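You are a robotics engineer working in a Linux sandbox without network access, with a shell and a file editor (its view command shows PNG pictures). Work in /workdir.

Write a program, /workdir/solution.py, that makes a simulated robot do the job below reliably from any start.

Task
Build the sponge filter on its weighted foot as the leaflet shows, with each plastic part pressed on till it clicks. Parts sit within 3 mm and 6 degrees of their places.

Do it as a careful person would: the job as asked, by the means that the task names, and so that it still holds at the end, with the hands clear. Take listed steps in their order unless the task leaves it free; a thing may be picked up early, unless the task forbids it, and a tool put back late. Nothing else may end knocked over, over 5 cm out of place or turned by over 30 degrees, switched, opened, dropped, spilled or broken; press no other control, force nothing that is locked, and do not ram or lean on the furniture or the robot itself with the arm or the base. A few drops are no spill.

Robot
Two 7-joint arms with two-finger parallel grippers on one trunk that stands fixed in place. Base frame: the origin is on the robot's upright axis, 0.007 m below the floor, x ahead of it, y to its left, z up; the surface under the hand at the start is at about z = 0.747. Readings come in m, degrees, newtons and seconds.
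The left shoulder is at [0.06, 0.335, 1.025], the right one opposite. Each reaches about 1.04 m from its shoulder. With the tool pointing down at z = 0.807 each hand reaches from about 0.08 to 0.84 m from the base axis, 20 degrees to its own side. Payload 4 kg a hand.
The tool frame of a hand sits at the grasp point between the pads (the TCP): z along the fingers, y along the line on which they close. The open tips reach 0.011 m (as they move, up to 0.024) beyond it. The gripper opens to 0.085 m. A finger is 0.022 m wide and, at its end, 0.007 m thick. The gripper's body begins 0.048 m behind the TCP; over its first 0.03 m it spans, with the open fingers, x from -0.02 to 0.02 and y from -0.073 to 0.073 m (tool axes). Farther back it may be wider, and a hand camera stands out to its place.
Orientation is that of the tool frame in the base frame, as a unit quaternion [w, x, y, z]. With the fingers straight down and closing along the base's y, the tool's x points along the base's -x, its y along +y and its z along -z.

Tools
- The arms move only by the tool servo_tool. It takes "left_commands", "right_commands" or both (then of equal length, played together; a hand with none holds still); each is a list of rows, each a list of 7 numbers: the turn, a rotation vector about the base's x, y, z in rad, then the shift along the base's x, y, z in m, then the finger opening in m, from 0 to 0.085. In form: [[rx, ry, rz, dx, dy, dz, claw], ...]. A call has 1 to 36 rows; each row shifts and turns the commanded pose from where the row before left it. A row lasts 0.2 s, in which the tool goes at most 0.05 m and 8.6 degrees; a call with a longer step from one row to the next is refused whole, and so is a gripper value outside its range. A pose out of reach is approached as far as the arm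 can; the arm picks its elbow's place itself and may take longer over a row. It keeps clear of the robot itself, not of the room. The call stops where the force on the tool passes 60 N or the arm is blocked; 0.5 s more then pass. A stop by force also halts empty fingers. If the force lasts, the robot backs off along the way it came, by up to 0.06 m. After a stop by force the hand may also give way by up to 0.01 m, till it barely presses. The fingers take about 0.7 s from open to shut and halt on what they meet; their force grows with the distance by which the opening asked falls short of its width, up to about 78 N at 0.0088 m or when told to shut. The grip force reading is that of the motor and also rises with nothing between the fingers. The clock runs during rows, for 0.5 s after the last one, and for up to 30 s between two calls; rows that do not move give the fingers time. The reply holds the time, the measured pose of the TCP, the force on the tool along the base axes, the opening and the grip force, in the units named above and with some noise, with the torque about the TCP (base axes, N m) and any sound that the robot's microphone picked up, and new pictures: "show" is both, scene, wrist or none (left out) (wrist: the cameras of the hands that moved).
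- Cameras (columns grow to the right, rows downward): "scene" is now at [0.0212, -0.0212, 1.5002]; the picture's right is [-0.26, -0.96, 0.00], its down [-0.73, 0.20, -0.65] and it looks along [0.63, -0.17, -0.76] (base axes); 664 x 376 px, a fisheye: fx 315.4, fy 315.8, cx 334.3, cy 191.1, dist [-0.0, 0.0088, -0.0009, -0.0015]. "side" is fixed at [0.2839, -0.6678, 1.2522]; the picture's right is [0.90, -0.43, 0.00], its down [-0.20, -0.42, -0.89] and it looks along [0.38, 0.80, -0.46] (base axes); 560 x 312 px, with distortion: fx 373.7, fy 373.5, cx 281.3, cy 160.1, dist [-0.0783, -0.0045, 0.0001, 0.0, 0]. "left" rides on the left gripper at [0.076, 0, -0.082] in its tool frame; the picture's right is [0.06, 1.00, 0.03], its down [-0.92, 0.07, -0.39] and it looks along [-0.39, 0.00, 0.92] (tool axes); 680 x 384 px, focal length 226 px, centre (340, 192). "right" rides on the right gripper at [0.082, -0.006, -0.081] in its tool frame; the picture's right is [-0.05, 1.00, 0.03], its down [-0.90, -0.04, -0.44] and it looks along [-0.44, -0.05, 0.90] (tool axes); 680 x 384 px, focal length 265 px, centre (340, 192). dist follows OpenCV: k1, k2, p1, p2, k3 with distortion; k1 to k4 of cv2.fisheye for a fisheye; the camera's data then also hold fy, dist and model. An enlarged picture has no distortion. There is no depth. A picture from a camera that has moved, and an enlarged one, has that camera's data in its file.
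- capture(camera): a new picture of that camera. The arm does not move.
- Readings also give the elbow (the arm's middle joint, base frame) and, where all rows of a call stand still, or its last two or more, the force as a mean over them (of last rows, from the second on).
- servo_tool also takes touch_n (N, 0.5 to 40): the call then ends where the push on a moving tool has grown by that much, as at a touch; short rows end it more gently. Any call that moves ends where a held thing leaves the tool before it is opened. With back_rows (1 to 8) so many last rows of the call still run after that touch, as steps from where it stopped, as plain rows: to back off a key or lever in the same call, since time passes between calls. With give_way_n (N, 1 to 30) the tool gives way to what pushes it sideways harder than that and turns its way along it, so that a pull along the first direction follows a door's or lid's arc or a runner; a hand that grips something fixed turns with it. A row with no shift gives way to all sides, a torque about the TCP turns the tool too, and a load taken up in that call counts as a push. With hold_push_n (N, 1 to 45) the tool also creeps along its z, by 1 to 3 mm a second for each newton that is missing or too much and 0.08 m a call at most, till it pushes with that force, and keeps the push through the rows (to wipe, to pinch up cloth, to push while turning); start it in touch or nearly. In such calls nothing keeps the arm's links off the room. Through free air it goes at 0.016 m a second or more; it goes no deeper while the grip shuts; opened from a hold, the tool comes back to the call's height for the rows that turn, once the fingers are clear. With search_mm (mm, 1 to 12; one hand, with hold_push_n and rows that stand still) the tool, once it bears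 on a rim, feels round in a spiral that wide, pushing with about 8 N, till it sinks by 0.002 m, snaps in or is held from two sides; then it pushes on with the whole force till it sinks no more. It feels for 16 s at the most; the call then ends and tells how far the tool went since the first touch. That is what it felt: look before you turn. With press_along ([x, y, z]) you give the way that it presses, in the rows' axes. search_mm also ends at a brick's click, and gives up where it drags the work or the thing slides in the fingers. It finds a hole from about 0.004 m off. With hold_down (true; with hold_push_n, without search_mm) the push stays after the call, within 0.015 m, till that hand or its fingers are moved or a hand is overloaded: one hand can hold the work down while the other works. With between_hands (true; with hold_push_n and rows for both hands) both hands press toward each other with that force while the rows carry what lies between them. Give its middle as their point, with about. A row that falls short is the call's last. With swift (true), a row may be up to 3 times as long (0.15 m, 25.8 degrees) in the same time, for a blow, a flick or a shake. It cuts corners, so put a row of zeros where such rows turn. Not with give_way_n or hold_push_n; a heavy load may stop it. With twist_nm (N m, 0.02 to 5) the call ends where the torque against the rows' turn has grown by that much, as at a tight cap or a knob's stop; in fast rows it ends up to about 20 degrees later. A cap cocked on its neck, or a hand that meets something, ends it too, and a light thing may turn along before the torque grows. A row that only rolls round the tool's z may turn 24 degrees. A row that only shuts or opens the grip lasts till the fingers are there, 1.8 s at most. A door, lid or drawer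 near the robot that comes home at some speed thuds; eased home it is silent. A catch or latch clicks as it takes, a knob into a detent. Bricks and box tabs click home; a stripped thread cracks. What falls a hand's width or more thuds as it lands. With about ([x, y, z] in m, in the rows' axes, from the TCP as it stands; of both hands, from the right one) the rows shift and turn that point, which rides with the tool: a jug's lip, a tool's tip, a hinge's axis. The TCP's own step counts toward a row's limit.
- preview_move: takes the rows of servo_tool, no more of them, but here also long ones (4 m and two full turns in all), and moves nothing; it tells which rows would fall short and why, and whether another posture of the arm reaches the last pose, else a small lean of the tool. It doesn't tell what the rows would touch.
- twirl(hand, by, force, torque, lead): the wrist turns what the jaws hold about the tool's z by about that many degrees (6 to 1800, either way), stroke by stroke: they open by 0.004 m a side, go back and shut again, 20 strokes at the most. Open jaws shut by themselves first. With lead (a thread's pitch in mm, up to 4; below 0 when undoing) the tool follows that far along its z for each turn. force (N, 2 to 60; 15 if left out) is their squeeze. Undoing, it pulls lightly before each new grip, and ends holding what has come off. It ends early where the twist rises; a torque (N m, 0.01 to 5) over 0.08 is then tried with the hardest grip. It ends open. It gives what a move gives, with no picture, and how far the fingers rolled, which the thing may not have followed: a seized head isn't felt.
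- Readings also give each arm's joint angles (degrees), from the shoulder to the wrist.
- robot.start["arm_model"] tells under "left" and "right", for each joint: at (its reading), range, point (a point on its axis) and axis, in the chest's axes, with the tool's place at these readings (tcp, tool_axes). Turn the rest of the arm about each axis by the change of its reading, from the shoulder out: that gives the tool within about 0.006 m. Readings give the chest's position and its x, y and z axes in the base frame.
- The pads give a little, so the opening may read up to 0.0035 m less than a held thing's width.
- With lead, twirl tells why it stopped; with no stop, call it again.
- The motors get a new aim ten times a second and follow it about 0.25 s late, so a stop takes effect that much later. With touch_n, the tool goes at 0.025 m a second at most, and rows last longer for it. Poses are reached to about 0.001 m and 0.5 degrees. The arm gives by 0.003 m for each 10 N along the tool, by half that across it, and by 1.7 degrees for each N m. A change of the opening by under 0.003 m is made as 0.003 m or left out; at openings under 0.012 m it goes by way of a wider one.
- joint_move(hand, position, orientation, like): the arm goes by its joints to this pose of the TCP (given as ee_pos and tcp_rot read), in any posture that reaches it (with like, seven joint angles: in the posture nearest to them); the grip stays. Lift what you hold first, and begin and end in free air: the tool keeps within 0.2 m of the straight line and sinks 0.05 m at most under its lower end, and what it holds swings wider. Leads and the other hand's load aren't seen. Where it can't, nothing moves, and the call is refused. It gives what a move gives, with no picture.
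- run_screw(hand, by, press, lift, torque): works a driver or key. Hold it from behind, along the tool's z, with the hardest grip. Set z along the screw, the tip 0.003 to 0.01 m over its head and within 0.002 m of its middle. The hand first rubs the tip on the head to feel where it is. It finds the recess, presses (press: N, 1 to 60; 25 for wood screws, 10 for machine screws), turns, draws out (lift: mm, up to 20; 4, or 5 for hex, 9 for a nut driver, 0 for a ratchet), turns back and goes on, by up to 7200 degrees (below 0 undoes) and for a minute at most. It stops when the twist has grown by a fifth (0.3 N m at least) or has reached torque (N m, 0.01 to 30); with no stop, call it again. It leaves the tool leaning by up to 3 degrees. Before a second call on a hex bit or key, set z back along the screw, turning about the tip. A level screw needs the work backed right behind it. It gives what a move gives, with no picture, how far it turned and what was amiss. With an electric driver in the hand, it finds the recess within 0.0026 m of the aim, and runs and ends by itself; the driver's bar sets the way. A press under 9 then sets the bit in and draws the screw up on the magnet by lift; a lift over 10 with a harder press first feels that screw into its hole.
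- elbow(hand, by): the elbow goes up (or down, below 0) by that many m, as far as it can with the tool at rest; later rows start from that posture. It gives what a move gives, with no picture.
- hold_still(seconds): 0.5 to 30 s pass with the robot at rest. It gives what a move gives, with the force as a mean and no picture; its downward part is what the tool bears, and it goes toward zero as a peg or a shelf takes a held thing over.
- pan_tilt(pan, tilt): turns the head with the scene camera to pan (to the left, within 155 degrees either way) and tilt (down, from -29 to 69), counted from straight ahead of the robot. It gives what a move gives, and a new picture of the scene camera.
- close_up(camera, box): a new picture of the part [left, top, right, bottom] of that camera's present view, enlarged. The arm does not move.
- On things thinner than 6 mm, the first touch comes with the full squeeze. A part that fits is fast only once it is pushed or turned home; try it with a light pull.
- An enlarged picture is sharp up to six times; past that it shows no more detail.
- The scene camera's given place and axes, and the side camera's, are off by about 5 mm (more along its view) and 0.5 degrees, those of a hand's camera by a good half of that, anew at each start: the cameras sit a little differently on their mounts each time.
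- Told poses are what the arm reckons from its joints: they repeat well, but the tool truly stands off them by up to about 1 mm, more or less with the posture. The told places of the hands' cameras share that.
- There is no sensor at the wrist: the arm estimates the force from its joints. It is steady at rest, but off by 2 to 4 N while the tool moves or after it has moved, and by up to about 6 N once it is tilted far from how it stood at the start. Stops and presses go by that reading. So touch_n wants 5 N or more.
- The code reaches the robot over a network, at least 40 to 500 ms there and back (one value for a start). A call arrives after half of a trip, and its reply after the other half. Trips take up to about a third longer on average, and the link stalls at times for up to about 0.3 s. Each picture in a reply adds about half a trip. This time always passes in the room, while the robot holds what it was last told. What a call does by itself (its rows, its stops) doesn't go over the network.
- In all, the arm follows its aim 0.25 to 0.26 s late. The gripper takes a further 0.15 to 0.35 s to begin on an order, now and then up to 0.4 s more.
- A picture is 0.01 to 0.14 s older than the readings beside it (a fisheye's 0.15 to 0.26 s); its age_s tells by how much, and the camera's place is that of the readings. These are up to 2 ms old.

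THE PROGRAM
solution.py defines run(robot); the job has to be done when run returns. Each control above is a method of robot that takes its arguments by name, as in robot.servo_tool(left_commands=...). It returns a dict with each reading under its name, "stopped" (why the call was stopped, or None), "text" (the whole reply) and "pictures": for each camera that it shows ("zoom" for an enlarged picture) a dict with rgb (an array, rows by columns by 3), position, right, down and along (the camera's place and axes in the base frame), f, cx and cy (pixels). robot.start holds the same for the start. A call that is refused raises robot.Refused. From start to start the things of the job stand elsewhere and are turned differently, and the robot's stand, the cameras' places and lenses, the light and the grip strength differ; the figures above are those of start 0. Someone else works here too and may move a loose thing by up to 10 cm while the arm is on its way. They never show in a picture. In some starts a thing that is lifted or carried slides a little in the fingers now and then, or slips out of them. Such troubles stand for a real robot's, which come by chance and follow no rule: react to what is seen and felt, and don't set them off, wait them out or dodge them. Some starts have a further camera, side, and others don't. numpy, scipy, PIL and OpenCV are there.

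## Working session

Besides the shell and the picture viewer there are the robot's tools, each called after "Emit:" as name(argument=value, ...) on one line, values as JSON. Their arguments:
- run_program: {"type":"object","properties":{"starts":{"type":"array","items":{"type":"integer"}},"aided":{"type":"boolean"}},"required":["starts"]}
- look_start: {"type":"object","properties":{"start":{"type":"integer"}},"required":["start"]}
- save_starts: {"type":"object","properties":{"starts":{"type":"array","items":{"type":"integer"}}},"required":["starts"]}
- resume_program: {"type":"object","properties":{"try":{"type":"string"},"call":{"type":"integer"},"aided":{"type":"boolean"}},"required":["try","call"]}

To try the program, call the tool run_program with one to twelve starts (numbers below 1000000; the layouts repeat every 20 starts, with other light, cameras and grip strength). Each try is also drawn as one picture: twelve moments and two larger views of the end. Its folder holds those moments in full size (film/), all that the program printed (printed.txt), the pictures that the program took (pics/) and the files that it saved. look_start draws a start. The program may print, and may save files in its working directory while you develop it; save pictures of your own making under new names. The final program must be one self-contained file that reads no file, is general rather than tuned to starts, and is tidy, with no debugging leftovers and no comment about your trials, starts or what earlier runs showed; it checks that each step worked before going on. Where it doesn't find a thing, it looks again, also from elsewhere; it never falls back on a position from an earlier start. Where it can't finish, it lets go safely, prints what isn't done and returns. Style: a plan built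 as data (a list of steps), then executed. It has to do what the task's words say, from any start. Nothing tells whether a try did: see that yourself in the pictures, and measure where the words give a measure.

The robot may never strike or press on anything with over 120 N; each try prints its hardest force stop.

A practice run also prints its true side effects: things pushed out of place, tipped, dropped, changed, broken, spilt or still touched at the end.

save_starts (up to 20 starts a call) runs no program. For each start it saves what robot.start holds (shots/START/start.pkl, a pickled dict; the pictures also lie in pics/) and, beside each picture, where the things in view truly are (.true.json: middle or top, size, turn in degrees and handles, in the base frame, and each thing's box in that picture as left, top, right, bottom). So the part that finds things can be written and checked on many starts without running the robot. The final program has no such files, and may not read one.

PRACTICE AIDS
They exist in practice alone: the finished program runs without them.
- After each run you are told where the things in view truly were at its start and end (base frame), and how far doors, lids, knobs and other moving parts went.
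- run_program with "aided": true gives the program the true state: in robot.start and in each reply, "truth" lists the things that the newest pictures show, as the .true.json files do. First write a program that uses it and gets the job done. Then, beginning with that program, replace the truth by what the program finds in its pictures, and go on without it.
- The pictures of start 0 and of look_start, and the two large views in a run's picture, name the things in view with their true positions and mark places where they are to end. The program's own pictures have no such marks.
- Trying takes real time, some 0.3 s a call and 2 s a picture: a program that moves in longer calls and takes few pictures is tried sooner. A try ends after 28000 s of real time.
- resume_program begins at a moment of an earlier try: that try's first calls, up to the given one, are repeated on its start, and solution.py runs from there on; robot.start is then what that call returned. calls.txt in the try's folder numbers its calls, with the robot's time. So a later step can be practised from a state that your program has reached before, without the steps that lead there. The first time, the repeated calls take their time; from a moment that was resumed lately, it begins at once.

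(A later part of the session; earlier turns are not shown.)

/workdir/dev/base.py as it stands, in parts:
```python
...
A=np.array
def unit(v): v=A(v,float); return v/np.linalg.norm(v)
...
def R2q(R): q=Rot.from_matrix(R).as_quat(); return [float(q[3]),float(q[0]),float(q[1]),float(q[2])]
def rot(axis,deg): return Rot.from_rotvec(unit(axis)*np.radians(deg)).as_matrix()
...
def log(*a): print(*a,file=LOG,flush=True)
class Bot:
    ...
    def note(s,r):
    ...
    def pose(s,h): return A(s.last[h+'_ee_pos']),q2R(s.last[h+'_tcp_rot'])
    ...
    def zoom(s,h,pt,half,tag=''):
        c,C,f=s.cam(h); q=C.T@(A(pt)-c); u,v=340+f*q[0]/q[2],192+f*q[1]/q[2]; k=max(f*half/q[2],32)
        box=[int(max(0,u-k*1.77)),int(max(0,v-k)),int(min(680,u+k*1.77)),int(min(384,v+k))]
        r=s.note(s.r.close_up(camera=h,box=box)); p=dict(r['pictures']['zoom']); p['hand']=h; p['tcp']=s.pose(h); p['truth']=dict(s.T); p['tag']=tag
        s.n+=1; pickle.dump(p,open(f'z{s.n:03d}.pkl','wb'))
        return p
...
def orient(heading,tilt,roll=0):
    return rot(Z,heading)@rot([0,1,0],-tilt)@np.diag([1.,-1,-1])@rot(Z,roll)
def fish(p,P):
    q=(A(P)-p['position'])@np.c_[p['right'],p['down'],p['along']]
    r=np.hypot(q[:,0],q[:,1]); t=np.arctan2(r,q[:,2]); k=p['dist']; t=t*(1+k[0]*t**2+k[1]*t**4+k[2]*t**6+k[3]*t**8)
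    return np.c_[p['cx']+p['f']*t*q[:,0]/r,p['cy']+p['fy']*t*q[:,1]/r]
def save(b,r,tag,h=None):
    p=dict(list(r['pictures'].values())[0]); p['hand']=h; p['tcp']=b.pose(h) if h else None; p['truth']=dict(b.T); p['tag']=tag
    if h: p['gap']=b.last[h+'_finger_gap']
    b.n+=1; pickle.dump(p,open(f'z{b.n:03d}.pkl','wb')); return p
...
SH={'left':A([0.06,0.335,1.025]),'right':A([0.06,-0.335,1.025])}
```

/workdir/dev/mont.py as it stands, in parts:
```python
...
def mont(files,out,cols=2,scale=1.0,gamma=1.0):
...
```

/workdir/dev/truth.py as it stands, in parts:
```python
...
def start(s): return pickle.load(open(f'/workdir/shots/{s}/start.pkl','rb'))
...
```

View /workdir/v/a.png

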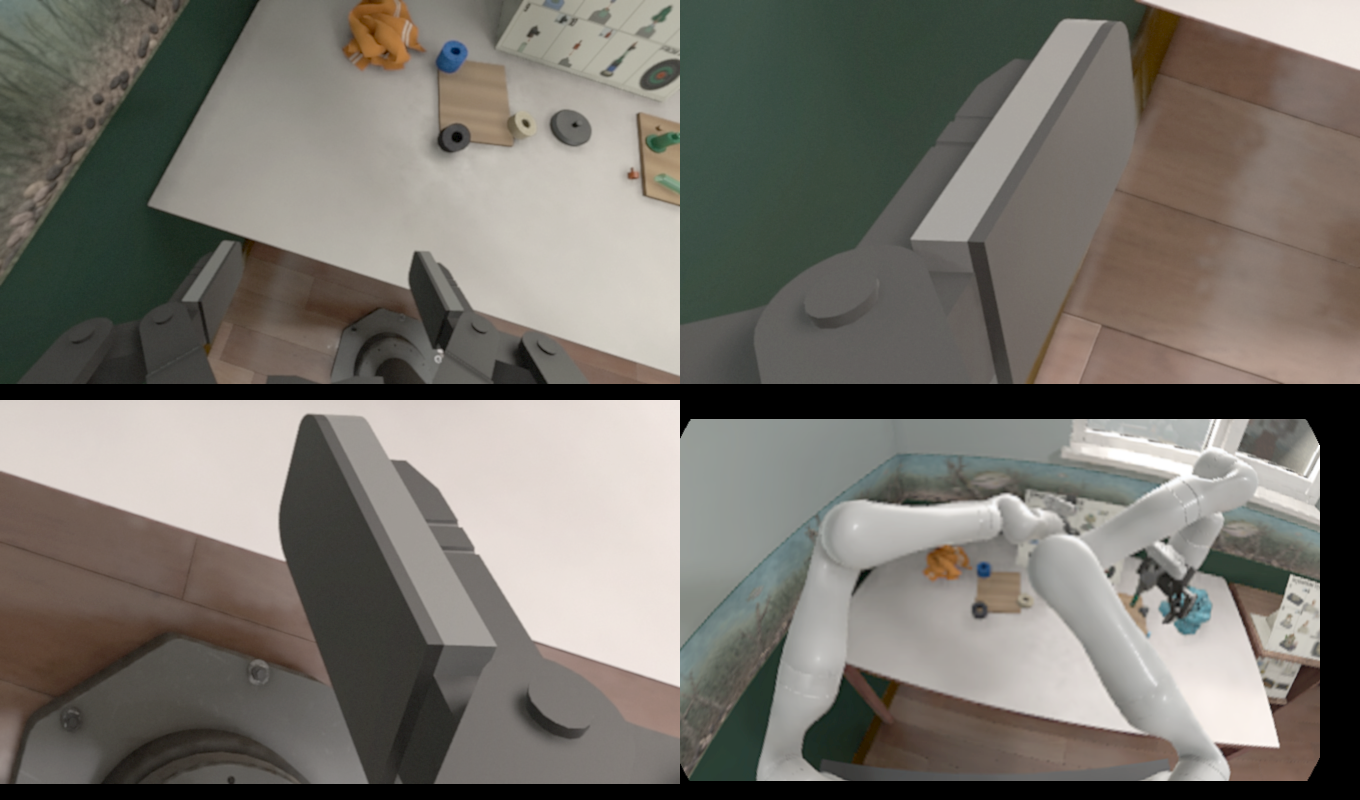

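```bash
cd /workdir && cat >> dev/base.py <<'E'
class Arm:
    def __init__(s,m,chest):
        R=np.eye(3); t=np.zeros(3); P=[];X=[]
        for a,p,q in zip(m['axis'],m['point'],m['at']):
            P.append(R@p+t); X.append(R@a); r=rot(a,-q); t=t+R@(A(p)-r@p); R=R@r
        s.sign=np.round(np.sum(X,1)); s.S=P[1]+chest; s.l1=P[3][2]-P[1][2]; s.l2=P[5][2]-P[3][2]; s.l3=(R@m['tcp']+t)[2]-P[5][2]
        s.R0=np.round(R@A(m['tool_axes']).T); s.lo,s.hi=A(m['range']).T
    def ik(s,p,R,near=None):
        w=p-R[:,2]*s.l3-s.S; d=np.linalg.norm(w)
        if not 0.28<d<s.l1+s.l2-0.01: return None,1e9
        u=w/d; side=unit(np.cross(Z,u)); up=np.cross(u,side)
        al=np.arccos((s.l1**2+d*d-s.l2**2)/(2*s.l1*d)); q4=np.arccos((d*d-s.l1**2-s.l2**2)/(2*s.l1*s.l2))
        sw=np.radians(np.arange(-60,61,5.))[:,None]
        e=up*np.cos(sw)+side*np.sin(sw); z=u*np.cos(al)+e*np.sin(al); y=np.cross(e,u)
        U=np.stack([np.cross(y,z),y,z],2)
        Wm=np.swapaxes(U@rot([0,1,0],np.degrees(q4)),1,2)@R@s.R0.T
        def zyz(M,k): return np.c_[np.arctan2(k*M[:,1,2],k*M[:,0,2]),k*np.arccos(np.clip(M[:,2,2],-1,1)),np.arctan2(k*M[:,2,1],-k*M[:,2,0])]
        Q=np.degrees(np.vstack([np.c_[zyz(U,a),np.full(len(sw),q4),zyz(Wm,b)] for a in(1,-1) for b in(1,-1)]))*s.sign
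        mg=np.minimum(Q-s.lo,s.hi-Q)
        c=(np.degrees(np.tile(sw[:,0],4))/40)**2+((Q[:,[0,2,4]]/120)**2).sum(1)+(np.clip(25-mg,0,None)**2).sum(1)/150+1e9*(mg.min(1)<5)+np.clip(20-abs(Q[:,5]),0,None)**2/400
        i=c.argmin(); return Q[i],c[i]
def jm(b,h,p,R,tag=''):
    arm=Arm(b.r.start['arm_model'][h],A(b.r.start['chest position']))
    q,c=arm.ik(A(p),R)
    if c>1e8: log('no ik',p); return False
    t=time.time()
    try: b.note(b.r.joint_move(hand=h,position=[float(x) for x in p],orientation=R2q(R),like=[float(x) for x in q]))
    except b.r.Refused as e: log('refused',e); return False
    P,R1=b.pose(h)
    log(tag,h,b.last['stopped'],b.last['time'],round(time.time()-t,1),np.round(q),np.round(b.last[h+'_joint angles']-q),np.round((P-p)*1000,1),round(np.degrees(Rot.from_matrix(R1@R.T).magnitude()),2))
    return True
E
cat dev/base.py > solution.py; cat >> solution.py <<'E'
def run(robot):
    t0=time.time()
    b=Bot(robot)
    for h,s in(('left',1),('right',-1)):
        jm(b,h,[0.52,0.3*s,1.08],orient(0,55))
        save(b,b.note(robot.capture(camera=h)),'full',h)
        for y in(-1,1):
            P,R=b.pose(h); b.zoom(h,P+R@A([0.004,0.046*y,-0.008]),0.02,'finger')
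        jm(b,h,[0.36,0.44*s,1.05],orient(20*s,20))
    sc=save(b,b.note(robot.pan_tilt(pan=0,tilt=47)),'scene')
    for y0,y1 in((0.17,0.65),(-0.25,0.21),(-0.72,-0.21)):
        uv=fish(sc,[[x,y,0.74] for x in(0.40,1.0) for y in(y0,y1)])
        p=save(b,b.note(robot.close_up(camera='scene',box=[*map(float,uv.min(0)),*map(float,uv.max(0))])),'tile'); log(p['f'],p['cx'],p['cy'])
    f=A(b.T['weighted filter foot']['centre'])
    uv=fish(sc,[f+[x,y,z] for x,z in((0.08,0),(0.3,0.27)) for y in(-0.3,0.3)])
    save(b,b.note(robot.close_up(camera='scene',box=[*map(float,uv.min(0)),*map(float,uv.max(0))])),'leaflet')
    for h,s,names in (('right',-1,['weighted filter foot','air stone','slotted core','sponge cap','lift tube','outlet spout','air inlet']),('left',1,['weighted filter foot','ceramic ring','coarse sponge','fine sponge'])):
        m=np.mean([b.T[n]['centre'] for n in names],0); d=m-SH[h]; hd=np.degrees(np.arctan2(d[1],d[0]))
        for side,back,tilt in((-1,0.17,50),(1,0.17,70),(0,0.02,40)):
            p=m+rot(Z,hd)@A([-back,0.15*side,0]); p[2]=1.04
            if not jm(b,h,p,orient(hd-35*side,tilt)): jm(b,h,p-[0.05,0,0],orient(hd,55))
            for n in names: b.zoom(h,b.T[n]['centre'],max(b.T[n]['size'])*0.5+0.03,n)
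        jm(b,h,[0.36,0.44*s,1.05],orient(20*s,20))
    log(time.time()-t0)
E
```

```text
(no output)
```

Emit:
run_program(starts=[4,0], aided=true)

```text
start 4: the program ran to its end; ended at 94 s after 56 calls; force stops 0; side effects: none; picture: runs/006_start4/film.png
truly, at the start (base frame, m): weighted filter foot middle [0.735, -0.23, 0.756], turned -132.0 degrees; ceramic ring middle [0.725, -0.108, 0.757], turned -152.0 degrees; coarse sponge middle [0.878, 0.041, 0.769], turned 111.0 degrees; fine sponge middle [0.679, 0.05, 0.763], turned -145.0 degrees; air stone middle [0.557, -0.513, 0.766], turned 72.0 degrees; slotted core middle [0.71, -0.509, 0.801], turned 107.0 degrees; sponge cap middle [0.709, -0.422, 0.772], turned 98.0 degrees; lift tube middle [0.611, -0.416, 0.761], turned -58.0 degrees; outlet spout middle [0.667, -0.537, 0.763], turned -177.0 degrees; air inlet middle [0.636, -0.348, 0.75], turned -11.0 degrees; tube board middle [0.672, -0.466, 0.75], turned -103.0 degrees; sponge board middle [0.788, -0.014, 0.746], turned -93.0 degrees; teal t-shirt middle [0.673, -0.742, 0.777], its own corners (two of the hem, then the upper outer ends) [[0.682, -0.806, 0.743], [0.649, -0.745, 0.743], [0.711, -0.642, 0.743], [0.717, -0.728, 0.743]], the middle of its top edge [0.698, -0.732, 0.818], 17% lying open
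truly, at the end (base frame, m): weighted filter foot middle [0.735, -0.23, 0.756], turned -132.0 degrees; ceramic ring middle [0.725, -0.108, 0.757], turned -152.0 degrees; coarse sponge middle [0.878, 0.041, 0.769], turned 111.0 degrees; fine sponge middle [0.679, 0.05, 0.763], turned -145.0 degrees; air stone middle [0.557, -0.513, 0.766], turned 72.0 degrees; slotted core middle [0.71, -0.509, 0.801], turned 107.0 degrees; sponge cap middle [0.709, -0.422, 0.772], turned 98.0 degrees; lift tube middle [0.611, -0.416, 0.761], turned -58.0 degrees; outlet spout middle [0.667, -0.537, 0.763], turned -177.0 degrees; air inlet middle [0.636, -0.348, 0.75], turned -11.0 degrees; tube board middle [0.672, -0.466, 0.75], turned -103.0 degrees

start 0: the program ran to its end; ended at 98 s after 56 calls; force stops 0; side effects: none; picture: runs/006_start0/film.png
truly, at the start (base frame, m): weighted filter foot middle [0.699, 0.025, 0.761], turned 95.0 degrees; ceramic ring middle [0.561, 0.247, 0.766], turned -110.0 degrees; coarse sponge middle [0.662, 0.219, 0.774], turned -134.0 degrees; fine sponge middle [0.729, 0.312, 0.77], turned -41.0 degrees; air stone middle [0.606, -0.201, 0.771], turned 71.0 degrees; slotted core middle [0.719, -0.184, 0.806], turned -46.0 degrees; sponge cap middle [0.671, -0.136, 0.777], turned -17.0 degrees; lift tube middle [0.764, -0.148, 0.766], turned -17.0 degrees; outlet spout middle [0.627, -0.271, 0.761], turned -5.0 degrees; air inlet middle [0.645, -0.073, 0.755], turned -80.0 degrees; sponge board middle [0.662, 0.268, 0.752], turned -83.0 degrees; tube board middle [0.669, -0.159, 0.756], turned -80.0 degrees; teal t-shirt middle [0.767, -0.436, 0.782], its own corners (two of the hem, then the upper outer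 ends) [[0.795, -0.495, 0.749], [0.745, -0.446, 0.748], [0.774, -0.33, 0.749], [0.806, -0.41, 0.748]], the middle of its top edge [0.788, -0.419, 0.824], 17% lying open; sponge filter leaflet middle [0.916, 0.068, 0.88], turned -86.0 degrees
truly, at the end (base frame, m): weighted filter foot middle [0.699, 0.025, 0.761], turned 95.0 degrees; ceramic ring middle [0.561, 0.247, 0.766], turned -110.0 degrees; coarse sponge middle [0.662, 0.219, 0.774], turned -134.0 degrees; fine sponge middle [0.729, 0.312, 0.77], turned -41.0 degrees; air stone middle [0.606, -0.201, 0.771], turned 71.0 degrees; slotted core middle [0.719, -0.184, 0.806], turned -46.0 degrees; sponge cap middle [0.671, -0.136, 0.777], turned -17.0 degrees; lift tube middle [0.764, -0.148, 0.766], turned -17.0 degrees; outlet spout middle [0.627, -0.271, 0.761], turned -5.0 degrees; air inlet middle [0.645, -0.073, 0.755], turned -80.0 degrees
```

```bash
cd /workdir; ls runs; cut -c1-900 runs/006_start4/log.txt; tail -1 runs/006_start0/log.txt
```

```text
002_start0
003_start0
005_start1
005_start4
006_start0
006_start4
 left None 6.4 4.5 [ 42.  -7.  29. 132. -86. -13.  81.] [-6. -1. -4.  1.  2.  2. -1.] [-0.3  0.   0.6] 0.26
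 left None 11.7 3.5 [-19. -12.  -0. 120.   0.  52.  -1.] [ 1.  0.  2. -0.  0.  0.  1.] [0.3 0.3 0.3] 0.19
 right None 23.7 8.4 [ 42.  -7.  29. 132. -86. -13.  81.] [-7. -1. -4.  1.  4.  2. -3.] [ 0.4 -0.3  0. ] 0.38
 right None 29.0 3.4 [-19. -12.   0. 120.   1.  52.  -1.] [ 2.  0.  3. -0.  0. -0.  1.] [0.3 0.1 0.4] 0.39
997.5 801.6 250.3
1174.9 302.7 247.0
922.5 -158.0 255.2
 right None 37.5 4.6 [-47.  17.  15. 110. -61.  68. 120.] [-2.  0. -2. -0.  1.  0. -0.] [-0.7 -0.5 -0.2] 0.16
 right None 52.3 9.5 [  42.   27.  -10.  117.   77.   80. -144.] [ 0. -0.  1.  1.  1. -1. -0.] [-0.6  0.2 -0.3] 0.12
 right None 61.2 5.3 [ -8.  16.  -0. 103.   0.  21.  -0.] [-2.  0. -1. -0. -0. -0.  1.] [-0.5 -0.2 -0.1] 0.16
 right None 64.5 1.8 [-19. -12.   0. 120.   1.  52.  -1.] [ 3. -0.  3.  0.  0. -0.  1.] [-0.2  0.   0.5] 0.27
 left None 70.2 3.8 [ 63.  34.  -0.  81.  57.  58. -98.] [-0. -1.  1.  1. -0. -1.  0.] [ 0.3 -0.5  0.6] 0.23
 left None 82.6 8.3 [-14.  39.  -8.  92. -81.  61. 126.] [-2.  0. -2. -0.  1. -1. -0.] [-0.1  0.6 -0.3] 0.25
 left None 90.2 4.7 [30. 41.  0. 62.  0. 38. -0.] [-0. -0.  0.  0. -1.  0.  1.] [ 0.1 -0.4  0.2] 0.31
 left None 93.9 2.3 [-19. -12.  -0. 120.   0.  52.  -1.] [ 1.  0.  2. -0. -0.  0.  1.] [-0.2  0.   0.1] 0.16
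83.7320294380188
85.52069067955017
```

Emit:
run_program(starts=[1,2,3,5,7,8,11,12,14,16,18,19], aided=true)

```text
start 1: the program ran to its end; ended at 106 s after 56 calls; force stops 0; side effects: none; picture: runs/007_start1/film.png
truly, at the start (base frame, m): weighted filter foot middle [0.638, 0.108, 0.746], turned 178.0 degrees; ceramic ring middle [0.517, 0.356, 0.751], turned -98.0 degrees; coarse sponge middle [0.648, 0.21, 0.756], turned 79.0 degrees; fine sponge middle [0.693, 0.372, 0.755], turned 58.0 degrees; air stone middle [0.603, -0.132, 0.756], turned -100.0 degrees; slotted core middle [0.682, -0.173, 0.791], turned -91.0 degrees; sponge cap middle [0.526, -0.071, 0.762], turned 108.0 degrees; lift tube middle [0.591, -0.204, 0.75], turned 22.0 degrees; outlet spout middle [0.641, -0.199, 0.753], turned -15.0 degrees; air inlet middle [0.72, -0.051, 0.749], turned 46.0 degrees; tube board middle [0.629, -0.126, 0.74], turned -88.0 degrees; sponge board middle [0.592, 0.315, 0.736], turned -99.0 degrees; teal t-shirt middle [0.709, -0.414, 0.767], its own corners (two of the hem, then the upper outer ends) [[0.734, -0.473, 0.733], [0.687, -0.423, 0.733], [0.719, -0.308, 0.733], [0.748, -0.389, 0.733]], the middle of its top edge [0.731, -0.398, 0.808], 17% lying open
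truly, at the end (base frame, m): weighted filter foot middle [0.638, 0.108, 0.746], turned 178.0 degrees; ceramic ring middle [0.517, 0.356, 0.751], turned -98.0 degrees; coarse sponge middle [0.648, 0.21, 0.756], turned 79.0 degrees; fine sponge middle [0.693, 0.372, 0.755], turned 58.0 degrees; air stone middle [0.603, -0.132, 0.756], turned -100.0 degrees; slotted core middle [0.682, -0.173, 0.791], turned -91.0 degrees; sponge cap middle [0.526, -0.071, 0.762], turned 108.0 degrees; lift tube middle [0.591, -0.204, 0.75], turned 22.0 degrees; outlet spout middle [0.641, -0.199, 0.753], turned -15.0 degrees; air inlet middle [0.72, -0.051, 0.749], turned 46.0 degrees; sponge board middle [0.592, 0.315, 0.736], turned -99.0 degrees; teal t-shirt middle [0.709, -0.414, 0.767], its own corners (two of the hem, then the upper outer ends) [[0.734, -0.473, 0.733], [0.687, -0.423, 0.733], [0.719, -0.308, 0.733], [0.748, -0.389, 0.733]], the middle of its top edge [0.731, -0.398, 0.808], 17% lying open

start 2: the program ran to its end; ended at 119 s after 56 calls; force stops 0; side effects: none; picture: runs/007_start2/film.png
truly, at the start (base frame, m): weighted filter foot middle [0.682, 0.106, 0.748], turned -105.0 degrees; ceramic ring middle [0.718, 0.389, 0.753], turned -169.0 degrees; coarse sponge middle [0.587, 0.288, 0.761], turned -103.0 degrees; fine sponge middle [0.735, 0.295, 0.757], turned 86.0 degrees; air stone middle [0.574, -0.112, 0.758], turned -45.0 degrees; slotted core middle [0.729, -0.07, 0.793], turned 116.0 degrees; sponge cap middle [0.673, -0.118, 0.764], turned -39.0 degrees; lift tube middle [0.77, 0.011, 0.752], turned -89.0 degrees; outlet spout middle [0.601, 0.021, 0.755], turned -90.0 degrees; air inlet middle [0.6,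 -0.069, 0.751], turned -157.0 degrees; sponge board middle [0.638, 0.361, 0.738], turned -96.0 degrees; tube board middle [0.672, -0.047, 0.742], turned -93.0 degrees; teal t-shirt middle [0.767, -0.358, 0.769], its own corners (two of the hem, then the upper outer ends) [[0.794, -0.417, 0.735], [0.745, -0.368, 0.735], [0.773, -0.252, 0.735], [0.805, -0.332, 0.735]], the middle of its top edge [0.788, -0.341, 0.81], 17% lying open
truly, at the end (base frame, m): weighted filter foot middle [0.682, 0.106, 0.748], turned -105.0 degrees; ceramic ring middle [0.718, 0.389, 0.753], turned -169.0 degrees; coarse sponge middle [0.587, 0.288, 0.761], turned -103.0 degrees; fine sponge middle [0.735, 0.295, 0.757], turned 86.0 degrees; air stone middle [0.574, -0.112, 0.758], turned -45.0 degrees; slotted core middle [0.729, -0.07, 0.793], turned 116.0 degrees; sponge cap middle [0.673, -0.118, 0.764], turned -39.0 degrees; lift tube middle [0.77, 0.011, 0.752], turned -89.0 degrees; outlet spout middle [0.601, 0.021, 0.755], turned -90.0 degrees; air inlet middle [0.6, -0.069, 0.751], turned -157.0 degrees; sponge board middle [0.638, 0.361, 0.738], turned -96.0 degrees

start 3: the program ran to its end; ended at 92 s after 56 calls; force stops 0; side effects: none; picture: runs/007_start3/film.png
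truly, at the start (base frame, m): weighted filter foot middle [0.64, 0.048, 0.755], turned -63.0 degrees; ceramic ring middle [0.602, 0.332, 0.76], turned 56.0 degrees; coarse sponge middle [0.798, 0.229, 0.768], turned -42.0 degrees; fine sponge middle [0.668, 0.274, 0.764], turned 89.0 degrees; air stone middle [0.621, -0.06, 0.765], turned -26.0 degrees; slotted core middle [0.715, -0.168, 0.8], turned -81.0 degrees; sponge cap middle [0.674, -0.086, 0.771], turned -67.0 degrees; lift tube middle [0.585, -0.234, 0.751], turned 111.0 degrees; outlet spout middle [0.592, -0.111, 0.762], turned 139.0 degrees; air inlet middle [0.776, -0.088, 0.749], turned -115.0 degrees; tube board middle [0.638, -0.133, 0.75], turned -97.0 degrees; sponge board middle [0.696, 0.277, 0.746], turned -85.0 degrees
truly, at the end (base frame, m): weighted filter foot middle [0.64, 0.048, 0.755], turned -63.0 degrees; ceramic ring middle [0.602, 0.332, 0.76], turned 56.0 degrees; coarse sponge middle [0.798, 0.229, 0.768], turned -42.0 degrees; fine sponge middle [0.668, 0.274, 0.764], turned 89.0 degrees; air stone middle [0.621, -0.06, 0.765], turned -26.0 degrees; slotted core middle [0.715, -0.168, 0.8], turned -81.0 degrees; sponge cap middle [0.674, -0.086, 0.771], turned -67.0 degrees; lift tube middle [0.585, -0.234, 0.751], turned 111.0 degrees; outlet spout middle [0.592, -0.111, 0.762], turned 139.0 degrees; air inlet middle [0.776, -0.088, 0.749], turned -115.0 degrees

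start 5: the program ran to its end; ended at 95 s after 56 calls; force stops 0; side effects: none; picture: runs/007_start5/film.png
truly, at the start (base frame, m): weighted filter foot middle [0.676, -0.086, 0.747], turned 21.0 degrees; ceramic ring middle [0.628, 0.18, 0.752], turned 38.0 degrees; coarse sponge middle [0.857, 0.219, 0.76], turned -74.0 degrees; fine sponge middle [0.724, 0.161, 0.756], turned 2.0 degrees; air stone middle [0.736, -0.353, 0.748], turned -155.0 degrees; slotted core middle [0.744, -0.265, 0.792], turned 29.0 degrees; sponge cap middle [0.606, -0.311, 0.763], turned 54.0 degrees; lift tube middle [0.753, -0.179, 0.752], turned -171.0 degrees; outlet spout middle [0.676, -0.266, 0.754], turned 120.0 degrees; air inlet middle [0.577, -0.151, 0.741], turned -109.0 degrees; tube board middle [0.659, -0.247, 0.741], turned -85.0 degrees; teal t-shirt middle [0.687, -0.538, 0.768], its own corners (two of the hem, then the upper outer ends) [[0.7, -0.602, 0.734], [0.663, -0.543, 0.734], [0.719, -0.437, 0.734], [0.731, -0.522, 0.734]], the middle of its top edge [0.712, -0.527, 0.809], 17% lying open; sponge board middle [0.75, 0.194, 0.737], turned -116.0 degrees
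truly, at the end (base frame, m): weighted filter foot middle [0.676, -0.086, 0.747], turned 21.0 degrees; ceramic ring middle [0.628, 0.18, 0.752], turned 38.0 degrees; coarse sponge middle [0.857, 0.219, 0.76], turned -74.0 degrees; fine sponge middle [0.724, 0.161, 0.756], turned 2.0 degrees; air stone middle [0.736, -0.353, 0.748], turned -155.0 degrees; slotted core middle [0.744, -0.265, 0.792], turned 29.0 degrees; sponge cap middle [0.606, -0.311, 0.763], turned 54.0 degrees; lift tube middle [0.753, -0.179, 0.752], turned -171.0 degrees; outlet spout middle [0.676, -0.266, 0.754], turned 120.0 degrees; air inlet middle [0.577, -0.151, 0.741], turned -109.0 degrees; teal t-shirt middle [0.687, -0.538, 0.768], its own corners (two of the hem, then the upper outer ends) [[0.7, -0.602, 0.734], [0.663, -0.543, 0.734], [0.719, -0.437, 0.734], [0.731, -0.522, 0.734]], the middle of its top edge [0.712, -0.527, 0.809], 17% lying open

start 7: the program ran to its end; ended at 96 s after 56 calls; force stops 0; side effects: none; picture: runs/007_start7/film.png
truly, at the start (base frame, m): weighted filter foot middle [0.701, 0.167, 0.757], turned -73.0 degrees; ceramic ring middle [0.532, 0.343, 0.762], turned -147.0 degrees; coarse sponge middle [0.642, 0.369, 0.77], turned 116.0 degrees; fine sponge middle [0.709, 0.424, 0.766], turned 85.0 degrees; air stone middle [0.663, 0.043, 0.758], turned 51.0 degrees; slotted core middle [0.754, -0.102, 0.802], turned 97.0 degrees; sponge cap middle [0.587, -0.002, 0.773], turned -98.0 degrees; lift tube middle [0.869, -0.06, 0.753], turned 140.0 degrees; outlet spout middle [0.692, -0.153, 0.761], turned -129.0 degrees; air inlet middle [0.675, -0.094, 0.76], turned -158.0 degrees; sponge board middle [0.623,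 0.388, 0.748], turned -94.0 degrees; tube board middle [0.674, -0.069, 0.752], turned -95.0 degrees
truly, at the end (base frame, m): weighted filter foot middle [0.701, 0.167, 0.757], turned -73.0 degrees; ceramic ring middle [0.532, 0.343, 0.762], turned -147.0 degrees; coarse sponge middle [0.642, 0.369, 0.77], turned 116.0 degrees; fine sponge middle [0.709, 0.424, 0.766], turned 85.0 degrees; air stone middle [0.663, 0.043, 0.758], turned 51.0 degrees; slotted core middle [0.754, -0.102, 0.802], turned 97.0 degrees; sponge cap middle [0.587, -0.002, 0.773], turned -98.0 degrees; lift tube middle [0.869, -0.06, 0.753], turned 140.0 degrees; outlet spout middle [0.692, -0.153, 0.761], turned -129.0 degrees; air inlet middle [0.675, -0.094, 0.76], turned -158.0 degrees; sponge board middle [0.623, 0.388, 0.748], turned -94.0 degrees

start 8: the program ran to its end; ended at 87 s after 56 calls; force stops 0; side effects: none; picture: runs/007_start8/film.png
truly, at the start (base frame, m): weighted filter foot middle [0.67, 0.053, 0.753], turned -139.0 degrees; ceramic ring middle [0.716, 0.224, 0.755], turned 56.0 degrees; coarse sponge middle [0.771, 0.339, 0.766], turned 177.0 degrees; fine sponge middle [0.607, 0.361, 0.762], turned 67.0 degrees; air stone middle [0.71, -0.198, 0.763], turned -108.0 degrees; slotted core middle [0.823, -0.151, 0.798], turned -42.0 degrees; sponge cap middle [0.633, -0.053, 0.76], turned 87.0 degrees; lift tube middle [0.741, -0.079, 0.758], turned -54.0 degrees; outlet spout middle [0.791, -0.214, 0.757], turned -33.0 degrees; air inlet middle [0.69, -0.168, 0.756], turned -45.0 degrees; sponge board middle [0.68, 0.32, 0.744], turned -91.0 degrees
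truly, at the end (base frame, m): weighted filter foot middle [0.67, 0.053, 0.753], turned -139.0 degrees; ceramic ring middle [0.716, 0.224, 0.755], turned 56.0 degrees; coarse sponge middle [0.771, 0.339, 0.766], turned 177.0 degrees; fine sponge middle [0.607, 0.361, 0.762], turned 67.0 degrees; air stone middle [0.71, -0.198, 0.763], turned -108.0 degrees; slotted core middle [0.823, -0.151, 0.798], turned -42.0 degrees; sponge cap middle [0.633, -0.053, 0.76], turned 87.0 degrees; lift tube middle [0.741, -0.079, 0.758], turned -54.0 degrees; outlet spout middle [0.791, -0.214, 0.757], turned -33.0 degrees; air inlet middle [0.69, -0.168, 0.756], turned -45.0 degrees

start 11: the program ran to its end; ended at 97 s after 56 calls; force stops 0; side effects: none; picture: runs/007_start11/film.png
truly, at the start (base frame, m): weighted filter foot middle [0.7, 0.037, 0.755], turned 158.0 degrees; ceramic ring middle [0.567, 0.151, 0.76], turned -55.0 degrees; coarse sponge middle [0.533, 0.249, 0.768], turned -67.0 degrees; fine sponge middle [0.66, 0.31, 0.763], turned 113.0 degrees; air stone middle [0.628, -0.198, 0.765], turned 0.0 degrees; slotted core middle [0.749, -0.269, 0.8], turned -77.0 degrees; sponge cap middle [0.794, -0.108, 0.762], turned 31.0 degrees; lift tube middle [0.764, -0.201, 0.76], turned -63.0 degrees; outlet spout middle [0.705, -0.313, 0.753], turned 5.0 degrees; air inlet middle [0.619, -0.135, 0.758], turned -114.0 degrees; tube board middle [0.697, -0.204, 0.749], turned -99.0 degrees; sponge board middle [0.64, 0.211, 0.745], turned -69.0 degrees
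truly, at the end (base frame, m): weighted filter foot middle [0.7, 0.037, 0.755], turned 158.0 degrees; ceramic ring middle [0.567, 0.151, 0.76], turned -55.0 degrees; coarse sponge middle [0.533, 0.249, 0.768], turned -67.0 degrees; fine sponge middle [0.66, 0.31, 0.763], turned 113.0 degrees; air stone middle [0.628, -0.198, 0.765], turned 0.0 degrees; slotted core middle [0.749, -0.269, 0.8], turned -77.0 degrees; sponge cap middle [0.794, -0.108, 0.762], turned 31.0 degrees; lift tube middle [0.764, -0.201, 0.76], turned -63.0 degrees; outlet spout middle [0.705, -0.313, 0.753], turned 5.0 degrees; air inlet middle [0.619, -0.135, 0.758], turned -114.0 degrees

start 12: the program ran to its end; ended at 102 s after 56 calls; force stops 0; side effects: none; picture: runs/007_start12/film.png
truly, at the start (base frame, m): weighted filter foot middle [0.703, -0.028, 0.76], turned 144.0 degrees; ceramic ring middle [0.592, 0.147, 0.765], turned -155.0 degrees; coarse sponge middle [0.7, 0.07, 0.773], turned -71.0 degrees; fine sponge middle [0.589, 0.048, 0.769], turned -102.0 degrees; air stone middle [0.699, -0.312, 0.77], turned -76.0 degrees; slotted core middle [0.701, -0.376, 0.805], turned -60.0 degrees; sponge cap middle [0.566, -0.307, 0.776], turned 76.0 degrees; lift tube middle [0.623, -0.366, 0.766], turned -149.0 degrees; outlet spout middle [0.493, -0.259, 0.758], turned -50.0 degrees; air inlet middle [0.772, -0.273, 0.754], turned 87.0 degrees; sponge board middle [0.665, 0.117, 0.751], turned -76.0 degrees; tube board middle [0.651, -0.319, 0.755], turned -93.0 degrees; teal t-shirt middle [0.743, -0.595, 0.781], its own corners (two of the hem, then the upper outer ends) [[0.767, -0.656, 0.748], [0.72, -0.604, 0.748], [0.756, -0.49, 0.748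], [0.783, -0.572, 0.747]], the middle of its top edge [0.765, -0.58, 0.823], 17% lying open; orange towel middle [0.767, 0.385, 0.767], its own corners [[0.674, 0.396, 0.747], [0.714, 0.305, 0.747], [0.781, 0.265, 0.749], [0.86, 0.458, 0.747]], 23% lying open
truly, at the end (base frame, m): weighted filter foot middle [0.703, -0.028, 0.76], turned 144.0 degrees; ceramic ring middle [0.592, 0.147, 0.765], turned -155.0 degrees; coarse sponge middle [0.7, 0.07, 0.773], turned -71.0 degrees; fine sponge middle [0.589, 0.048, 0.769], turned -102.0 degrees; air stone middle [0.699, -0.312, 0.77], turned -76.0 degrees; slotted core middle [0.701, -0.376, 0.805], turned -60.0 degrees; sponge cap middle [0.566, -0.307, 0.776], turned 76.0 degrees; lift tube middle [0.623, -0.366, 0.766], turned -149.0 degrees; outlet spout middle [0.493, -0.259, 0.758], turned -50.0 degrees; air inlet middle [0.772, -0.273, 0.754], turned 87.0 degrees; tube board middle [0.651, -0.319, 0.755], turned -93.0 degrees

start 14: the program ran to its end; ended at 98 s after 56 calls; force stops 0; side effects: none; picture: runs/007_start14/film.png
truly, at the start (base frame, m): weighted filter foot middle [0.587, -0.052, 0.751], turned 48.0 degrees; ceramic ring middle [0.699, 0.182, 0.756], turned 14.0 degrees; coarse sponge middle [0.758, 0.074, 0.76], turned -180.0 degrees; fine sponge middle [0.578, 0.188, 0.76], turned 150.0 degrees; air stone middle [0.677, -0.219, 0.761], turned -10.0 degrees; slotted core middle [0.693, -0.312, 0.796], turned 140.0 degrees; sponge cap middle [0.542, -0.173, 0.758], turned 171.0 degrees; lift tube middle [0.556, -0.294, 0.756], turned -17.0 degrees; outlet spout middle [0.615, -0.347, 0.758], turned 136.0 degrees; air inlet middle [0.659, -0.202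, 0.754], turned 150.0 degrees; sponge board middle [0.642, 0.136, 0.741], turned -98.0 degrees; tube board middle [0.615, -0.291, 0.745], turned -75.0 degrees; teal t-shirt middle [0.679, -0.547, 0.772], its own corners (two of the hem, then the upper outer ends) [[0.7, -0.609, 0.738], [0.656, -0.555, 0.738], [0.696, -0.442, 0.738], [0.72, -0.525, 0.738]], the middle of its top edge [0.702, -0.533, 0.813], 17% lying open
truly, at the end (base frame, m): weighted filter foot middle [0.587, -0.052, 0.751], turned 48.0 degrees; ceramic ring middle [0.699, 0.182, 0.756], turned 14.0 degrees; coarse sponge middle [0.758, 0.074, 0.76], turned -180.0 degrees; fine sponge middle [0.578, 0.188, 0.76], turned 150.0 degrees; air stone middle [0.677, -0.219, 0.761], turned -10.0 degrees; slotted core middle [0.693, -0.312, 0.796], turned 140.0 degrees; sponge cap middle [0.542, -0.173, 0.758], turned 171.0 degrees; lift tube middle [0.556, -0.294, 0.756], turned -17.0 degrees; outlet spout middle [0.615, -0.347, 0.758], turned 136.0 degrees; air inlet middle [0.659, -0.202, 0.754], turned 150.0 degrees; tube board middle [0.615, -0.291, 0.745], turned -75.0 degrees; teal t-shirt middle [0.679, -0.547, 0.772], its own corners (two of the hem, then the upper outer ends) [[0.7, -0.609, 0.738], [0.656, -0.555, 0.738], [0.696, -0.442, 0.738], [0.72, -0.525, 0.738]], the middle of its top edge [0.702, -0.533, 0.813], 17% lying open

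start 16: the program ran to its end; ended at 104 s after 56 calls; force stops 0; side effects: none; picture: runs/007_start16/film.png
truly, at the start (base frame, m): weighted filter foot middle [0.624, 0.177, 0.744], turned -45.0 degrees; ceramic ring middle [0.591, 0.319, 0.749], turned 142.0 degrees; coarse sponge middle [0.735, 0.275, 0.753], turned 96.0 degrees; fine sponge middle [0.673, 0.45, 0.753], turned 143.0 degrees; air stone middle [0.743, 0.035, 0.754], turned 152.0 degrees; slotted core middle [0.805, -0.035, 0.789], turned -154.0 degrees; sponge cap middle [0.657, -0.003, 0.76], turned -167.0 degrees; lift tube middle [0.676, -0.088, 0.749], turned 65.0 degrees; outlet spout middle [0.616, -0.158, 0.742], turned 93.0 degrees; air inlet middle [0.67, -0.168, 0.747], turned 30.0 degrees; sponge board middle [0.633, 0.369, 0.735], turned -80.0 degrees; orange towel middle [0.669, 0.625, 0.751], its own corners [[0.576, 0.618, 0.731], [0.633, 0.536, 0.731], [0.705, 0.509, 0.733], [0.747, 0.714, 0.731]], 23% lying open; tube board middle [0.716, -0.052, 0.739], turned -61.0 degrees
truly, at the end (base frame, m): weighted filter foot middle [0.624, 0.177, 0.744], turned -45.0 degrees; ceramic ring middle [0.591, 0.319, 0.749], turned 142.0 degrees; coarse sponge middle [0.735, 0.275, 0.753], turned 96.0 degrees; fine sponge middle [0.673, 0.45, 0.753], turned 143.0 degrees; air stone middle [0.743, 0.035, 0.754], turned 152.0 degrees; slotted core middle [0.805, -0.035, 0.789], turned -154.0 degrees; sponge cap middle [0.657, -0.003, 0.76], turned -167.0 degrees; lift tube middle [0.676, -0.088, 0.749], turned 65.0 degrees; outlet spout middle [0.616, -0.158, 0.742], turned 93.0 degrees; air inlet middle [0.67, -0.168, 0.747], turned 30.0 degrees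; sponge board middle [0.633, 0.369, 0.735], turned -80.0 degrees

start 18: the program ran to its end; ended at 100 s after 56 calls; force stops 0; side effects: none; picture: runs/007_start18/film.png
truly, at the start (base frame, m): weighted filter foot middle [0.741, -0.113, 0.759], turned -100.0 degrees; ceramic ring middle [0.688, 0.025, 0.764], turned 6.0 degrees; coarse sponge middle [0.712, 0.134, 0.772], turned 104.0 degrees; fine sponge middle [0.82, 0.146, 0.768], turned -148.0 degrees; air stone middle [0.724, -0.259, 0.769], turned 28.0 degrees; slotted core middle [0.765, -0.402, 0.804], turned -3.0 degrees; sponge cap middle [0.7, -0.365, 0.775], turned -179.0 degrees; lift tube middle [0.758, -0.282, 0.764], turned -98.0 degrees; outlet spout middle [0.684, -0.424, 0.759], turned -5.0 degrees; air inlet middle [0.63, -0.354, 0.762], turned 43.0 degrees; sponge board middle [0.751, 0.105, 0.75], turned -81.0 degrees; tube board middle [0.718, -0.333, 0.754], turned -100.0 degrees
truly, at the end (base frame, m): weighted filter foot middle [0.741, -0.113, 0.759], turned -100.0 degrees; ceramic ring middle [0.688, 0.025, 0.764], turned 6.0 degrees; coarse sponge middle [0.712, 0.134, 0.772], turned 104.0 degrees; fine sponge middle [0.82, 0.146, 0.768], turned -148.0 degrees; air stone middle [0.724, -0.259, 0.769], turned 28.0 degrees; slotted core middle [0.765, -0.402, 0.804], turned -3.0 degrees; sponge cap middle [0.7, -0.365, 0.775], turned -179.0 degrees; lift tube middle [0.758, -0.282, 0.764], turned -98.0 degrees; outlet spout middle [0.684, -0.424, 0.759], turned -5.0 degrees; air inlet middle [0.63, -0.354, 0.762], turned 43.0 degrees

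start 19: the program ran to its end; ended at 94 s after 56 calls; force stops 0; side effects: none; picture: runs/007_start19/film.png
truly, at the start (base frame, m): weighted filter foot middle [0.65, 0.032, 0.756], turned -156.0 degrees; ceramic ring middle [0.561, 0.336, 0.761], turned -13.0 degrees; coarse sponge middle [0.643, 0.213, 0.769], turned 17.0 degrees; fine sponge middle [0.547, 0.236, 0.765], turned -115.0 degrees; air stone middle [0.535, -0.193, 0.757], turned -69.0 degrees; slotted core middle [0.718, -0.141, 0.801], turned 116.0 degrees; sponge cap middle [0.597, -0.062, 0.772], turned 165.0 degrees; lift tube middle [0.722, -0.104, 0.762], turned 80.0 degrees; outlet spout middle [0.612, -0.238, 0.754], turned -170.0 degrees; air inlet middle [0.658, -0.174, 0.759], turned -32.0 degrees; tube board middle [0.639, -0.125, 0.751], turned -71.0 degrees; teal t-shirt middle [0.713, -0.423, 0.777], its own corners (two of the hem, then the upper outer ends) [[0.736, -0.484, 0.744], [0.691, -0.432, 0.744], [0.729, -0.318, 0.744], [0.754, -0.4, 0.743]], the middle of its top edge [0.736, -0.408, 0.819], 17% lying open; sponge board middle [0.649, 0.265, 0.747], turned -101.0 degrees
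truly, at the end (base frame, m): weighted filter foot middle [0.65, 0.032, 0.756], turned -156.0 degrees; ceramic ring middle [0.561, 0.336, 0.761], turned -13.0 degrees; coarse sponge middle [0.643, 0.213, 0.769], turned 17.0 degrees; fine sponge middle [0.547, 0.236, 0.765], turned -115.0 degrees; air stone middle [0.535, -0.193, 0.757], turned -69.0 degrees; slotted core middle [0.718, -0.141, 0.801], turned 116.0 degrees; sponge cap middle [0.597, -0.062, 0.772], turned 165.0 degrees; lift tube middle [0.722, -0.104, 0.762], turned 80.0 degrees; outlet spout middle [0.612, -0.238, 0.754], turned -170.0 degrees; air inlet middle [0.658, -0.174, 0.759], turned -32.0 degrees; teal t-shirt middle [0.713, -0.423, 0.777], its own corners (two of the hem, then the upper outer ends) [[0.736, -0.484, 0.744], [0.691, -0.432, 0.744], [0.729, -0.318, 0.744], [0.754, -0.4, 0.743]], the middle of its top edge [0.736, -0.408, 0.819], 17% lying open
```

```bash
cd /workdir; for d in runs/007*; do tail -1 $d/log.txt; grep -E "refused|no ik" $d/log.txt; done; cat > dev/data.py <<'E'
import glob,pickle,cv2,numpy as np
def load(d): return [pickle.load(open(f,'rb')) for f in sorted(glob.glob(d+'/z*.pkl'))]
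RUNS=sorted(glob.glob('/workdir/runs/00[67]_*'),key=lambda s:int(s.split('start')[1]))
E
cat > /tmp/a.py <<'E'
import sys; sys.path.insert(0,'dev')
from data import *; from mont import mont
mont([[p['rgb'][130:540,60:600,::-1] for p in load(d) if p['tag']=='leaflet'][0] for d in RUNS],'v/a.png',4,0.7)
E
python3 /tmp/a.py
```

```text
101.41208004951477
93.63376665115356
96.03057765960693
96.91135478019714
100.61172127723694
95.3738796710968
94.51064538955688
110.86801362037659
93.81983256340027
94.22818231582642
94.27607655525208
90.73470568656921
```

View /workdir/v/a.png

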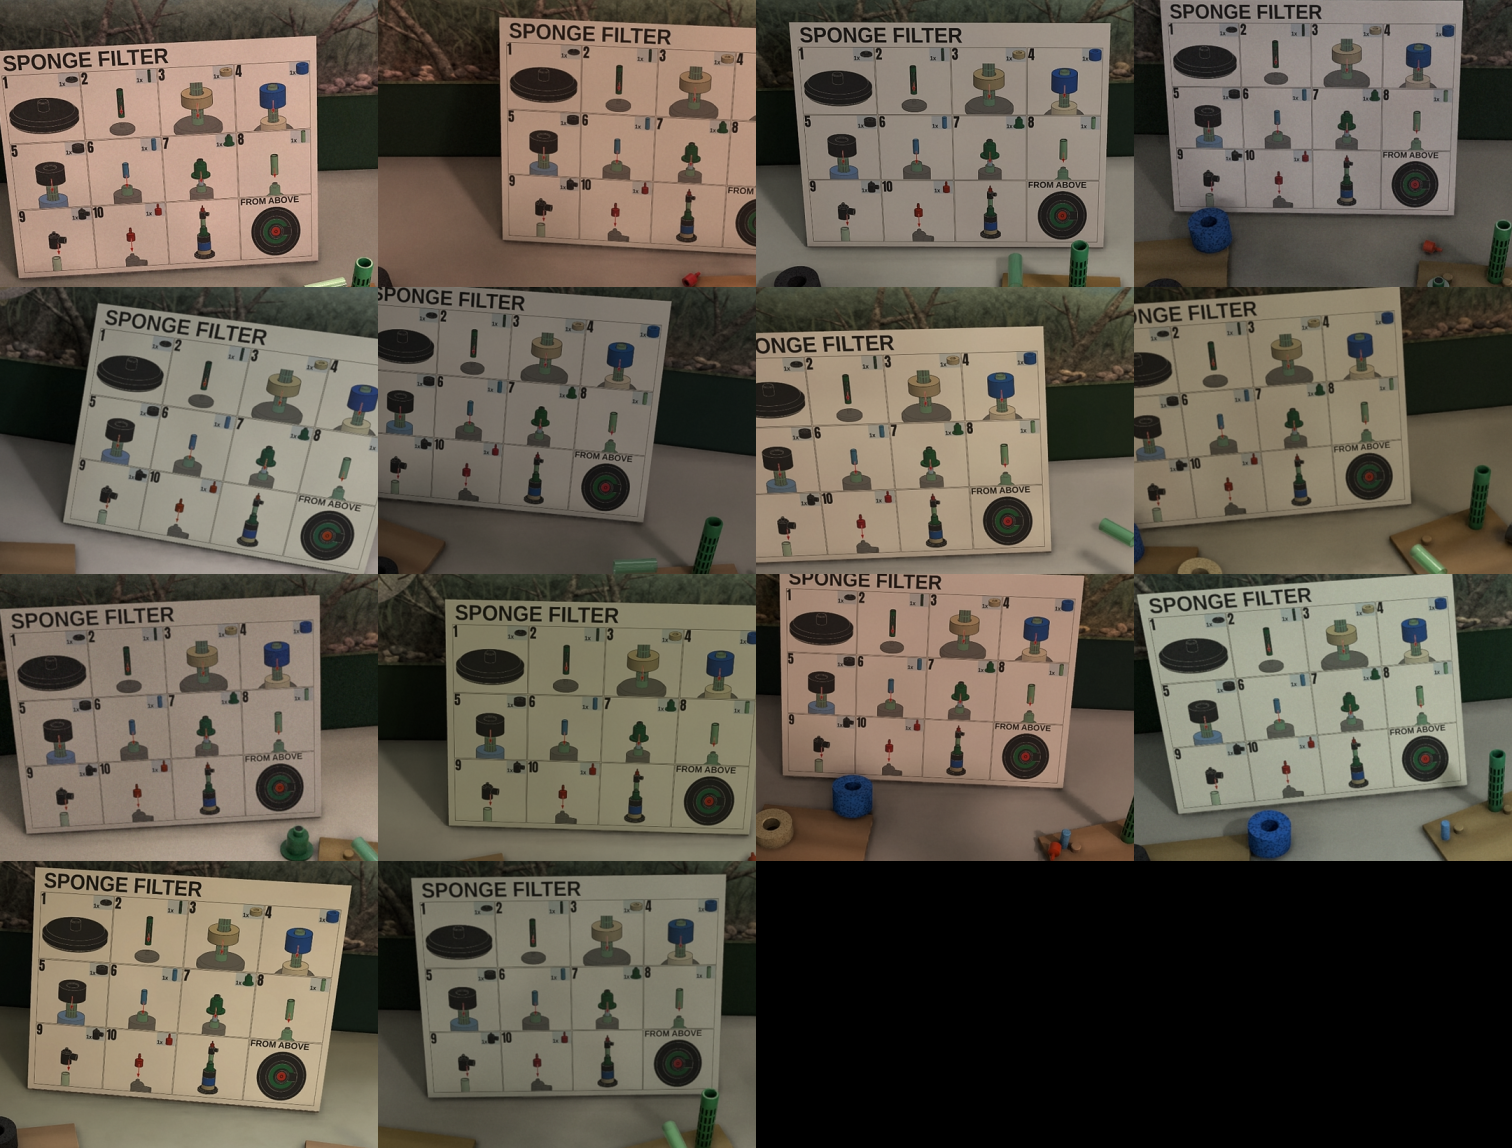

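```bash
cd /workdir && cat > /tmp/a.py <<'E'
import sys; sys.path.insert(0,'dev')
from data import *; from mont import mont
out=[]
for d in RUNS[:12]:
    X,Y=np.meshgrid(np.arange(1.0,0.36,-0.002),np.arange(0.7,-0.8,-0.002),indexing='ij')
    M=np.zeros(X.shape+(3,),np.float32)
    for p in [p for p in load(d) if p['tag']=='tile']:
        q=(np.dstack([X,Y,0*X+0.745])-p['position'])@np.c_[p['right'],p['down'],p['along']]
        u=(p['cx']+p['f']*q[...,0]/q[...,2]).astype('f');v=(p['cy']+p['f']*q[...,1]/q[...,2]).astype('f')
        im=cv2.remap(cv2.GaussianBlur(p['rgb'].astype('f'),(0,0),0.8),u,v,1); ok=(u>1)&(u<662)&(v>1)&(v<662)
        im=im/np.median(im[ok&(X<0.8)],0)*150
        M[ok]=im[ok]
    out.append(np.clip(M,0,255).astype('uint8')[...,::-1])
mont(out,'v/a.png',2,0.9)
E
python3 /tmp/a.py
```

```text
(no output)
```

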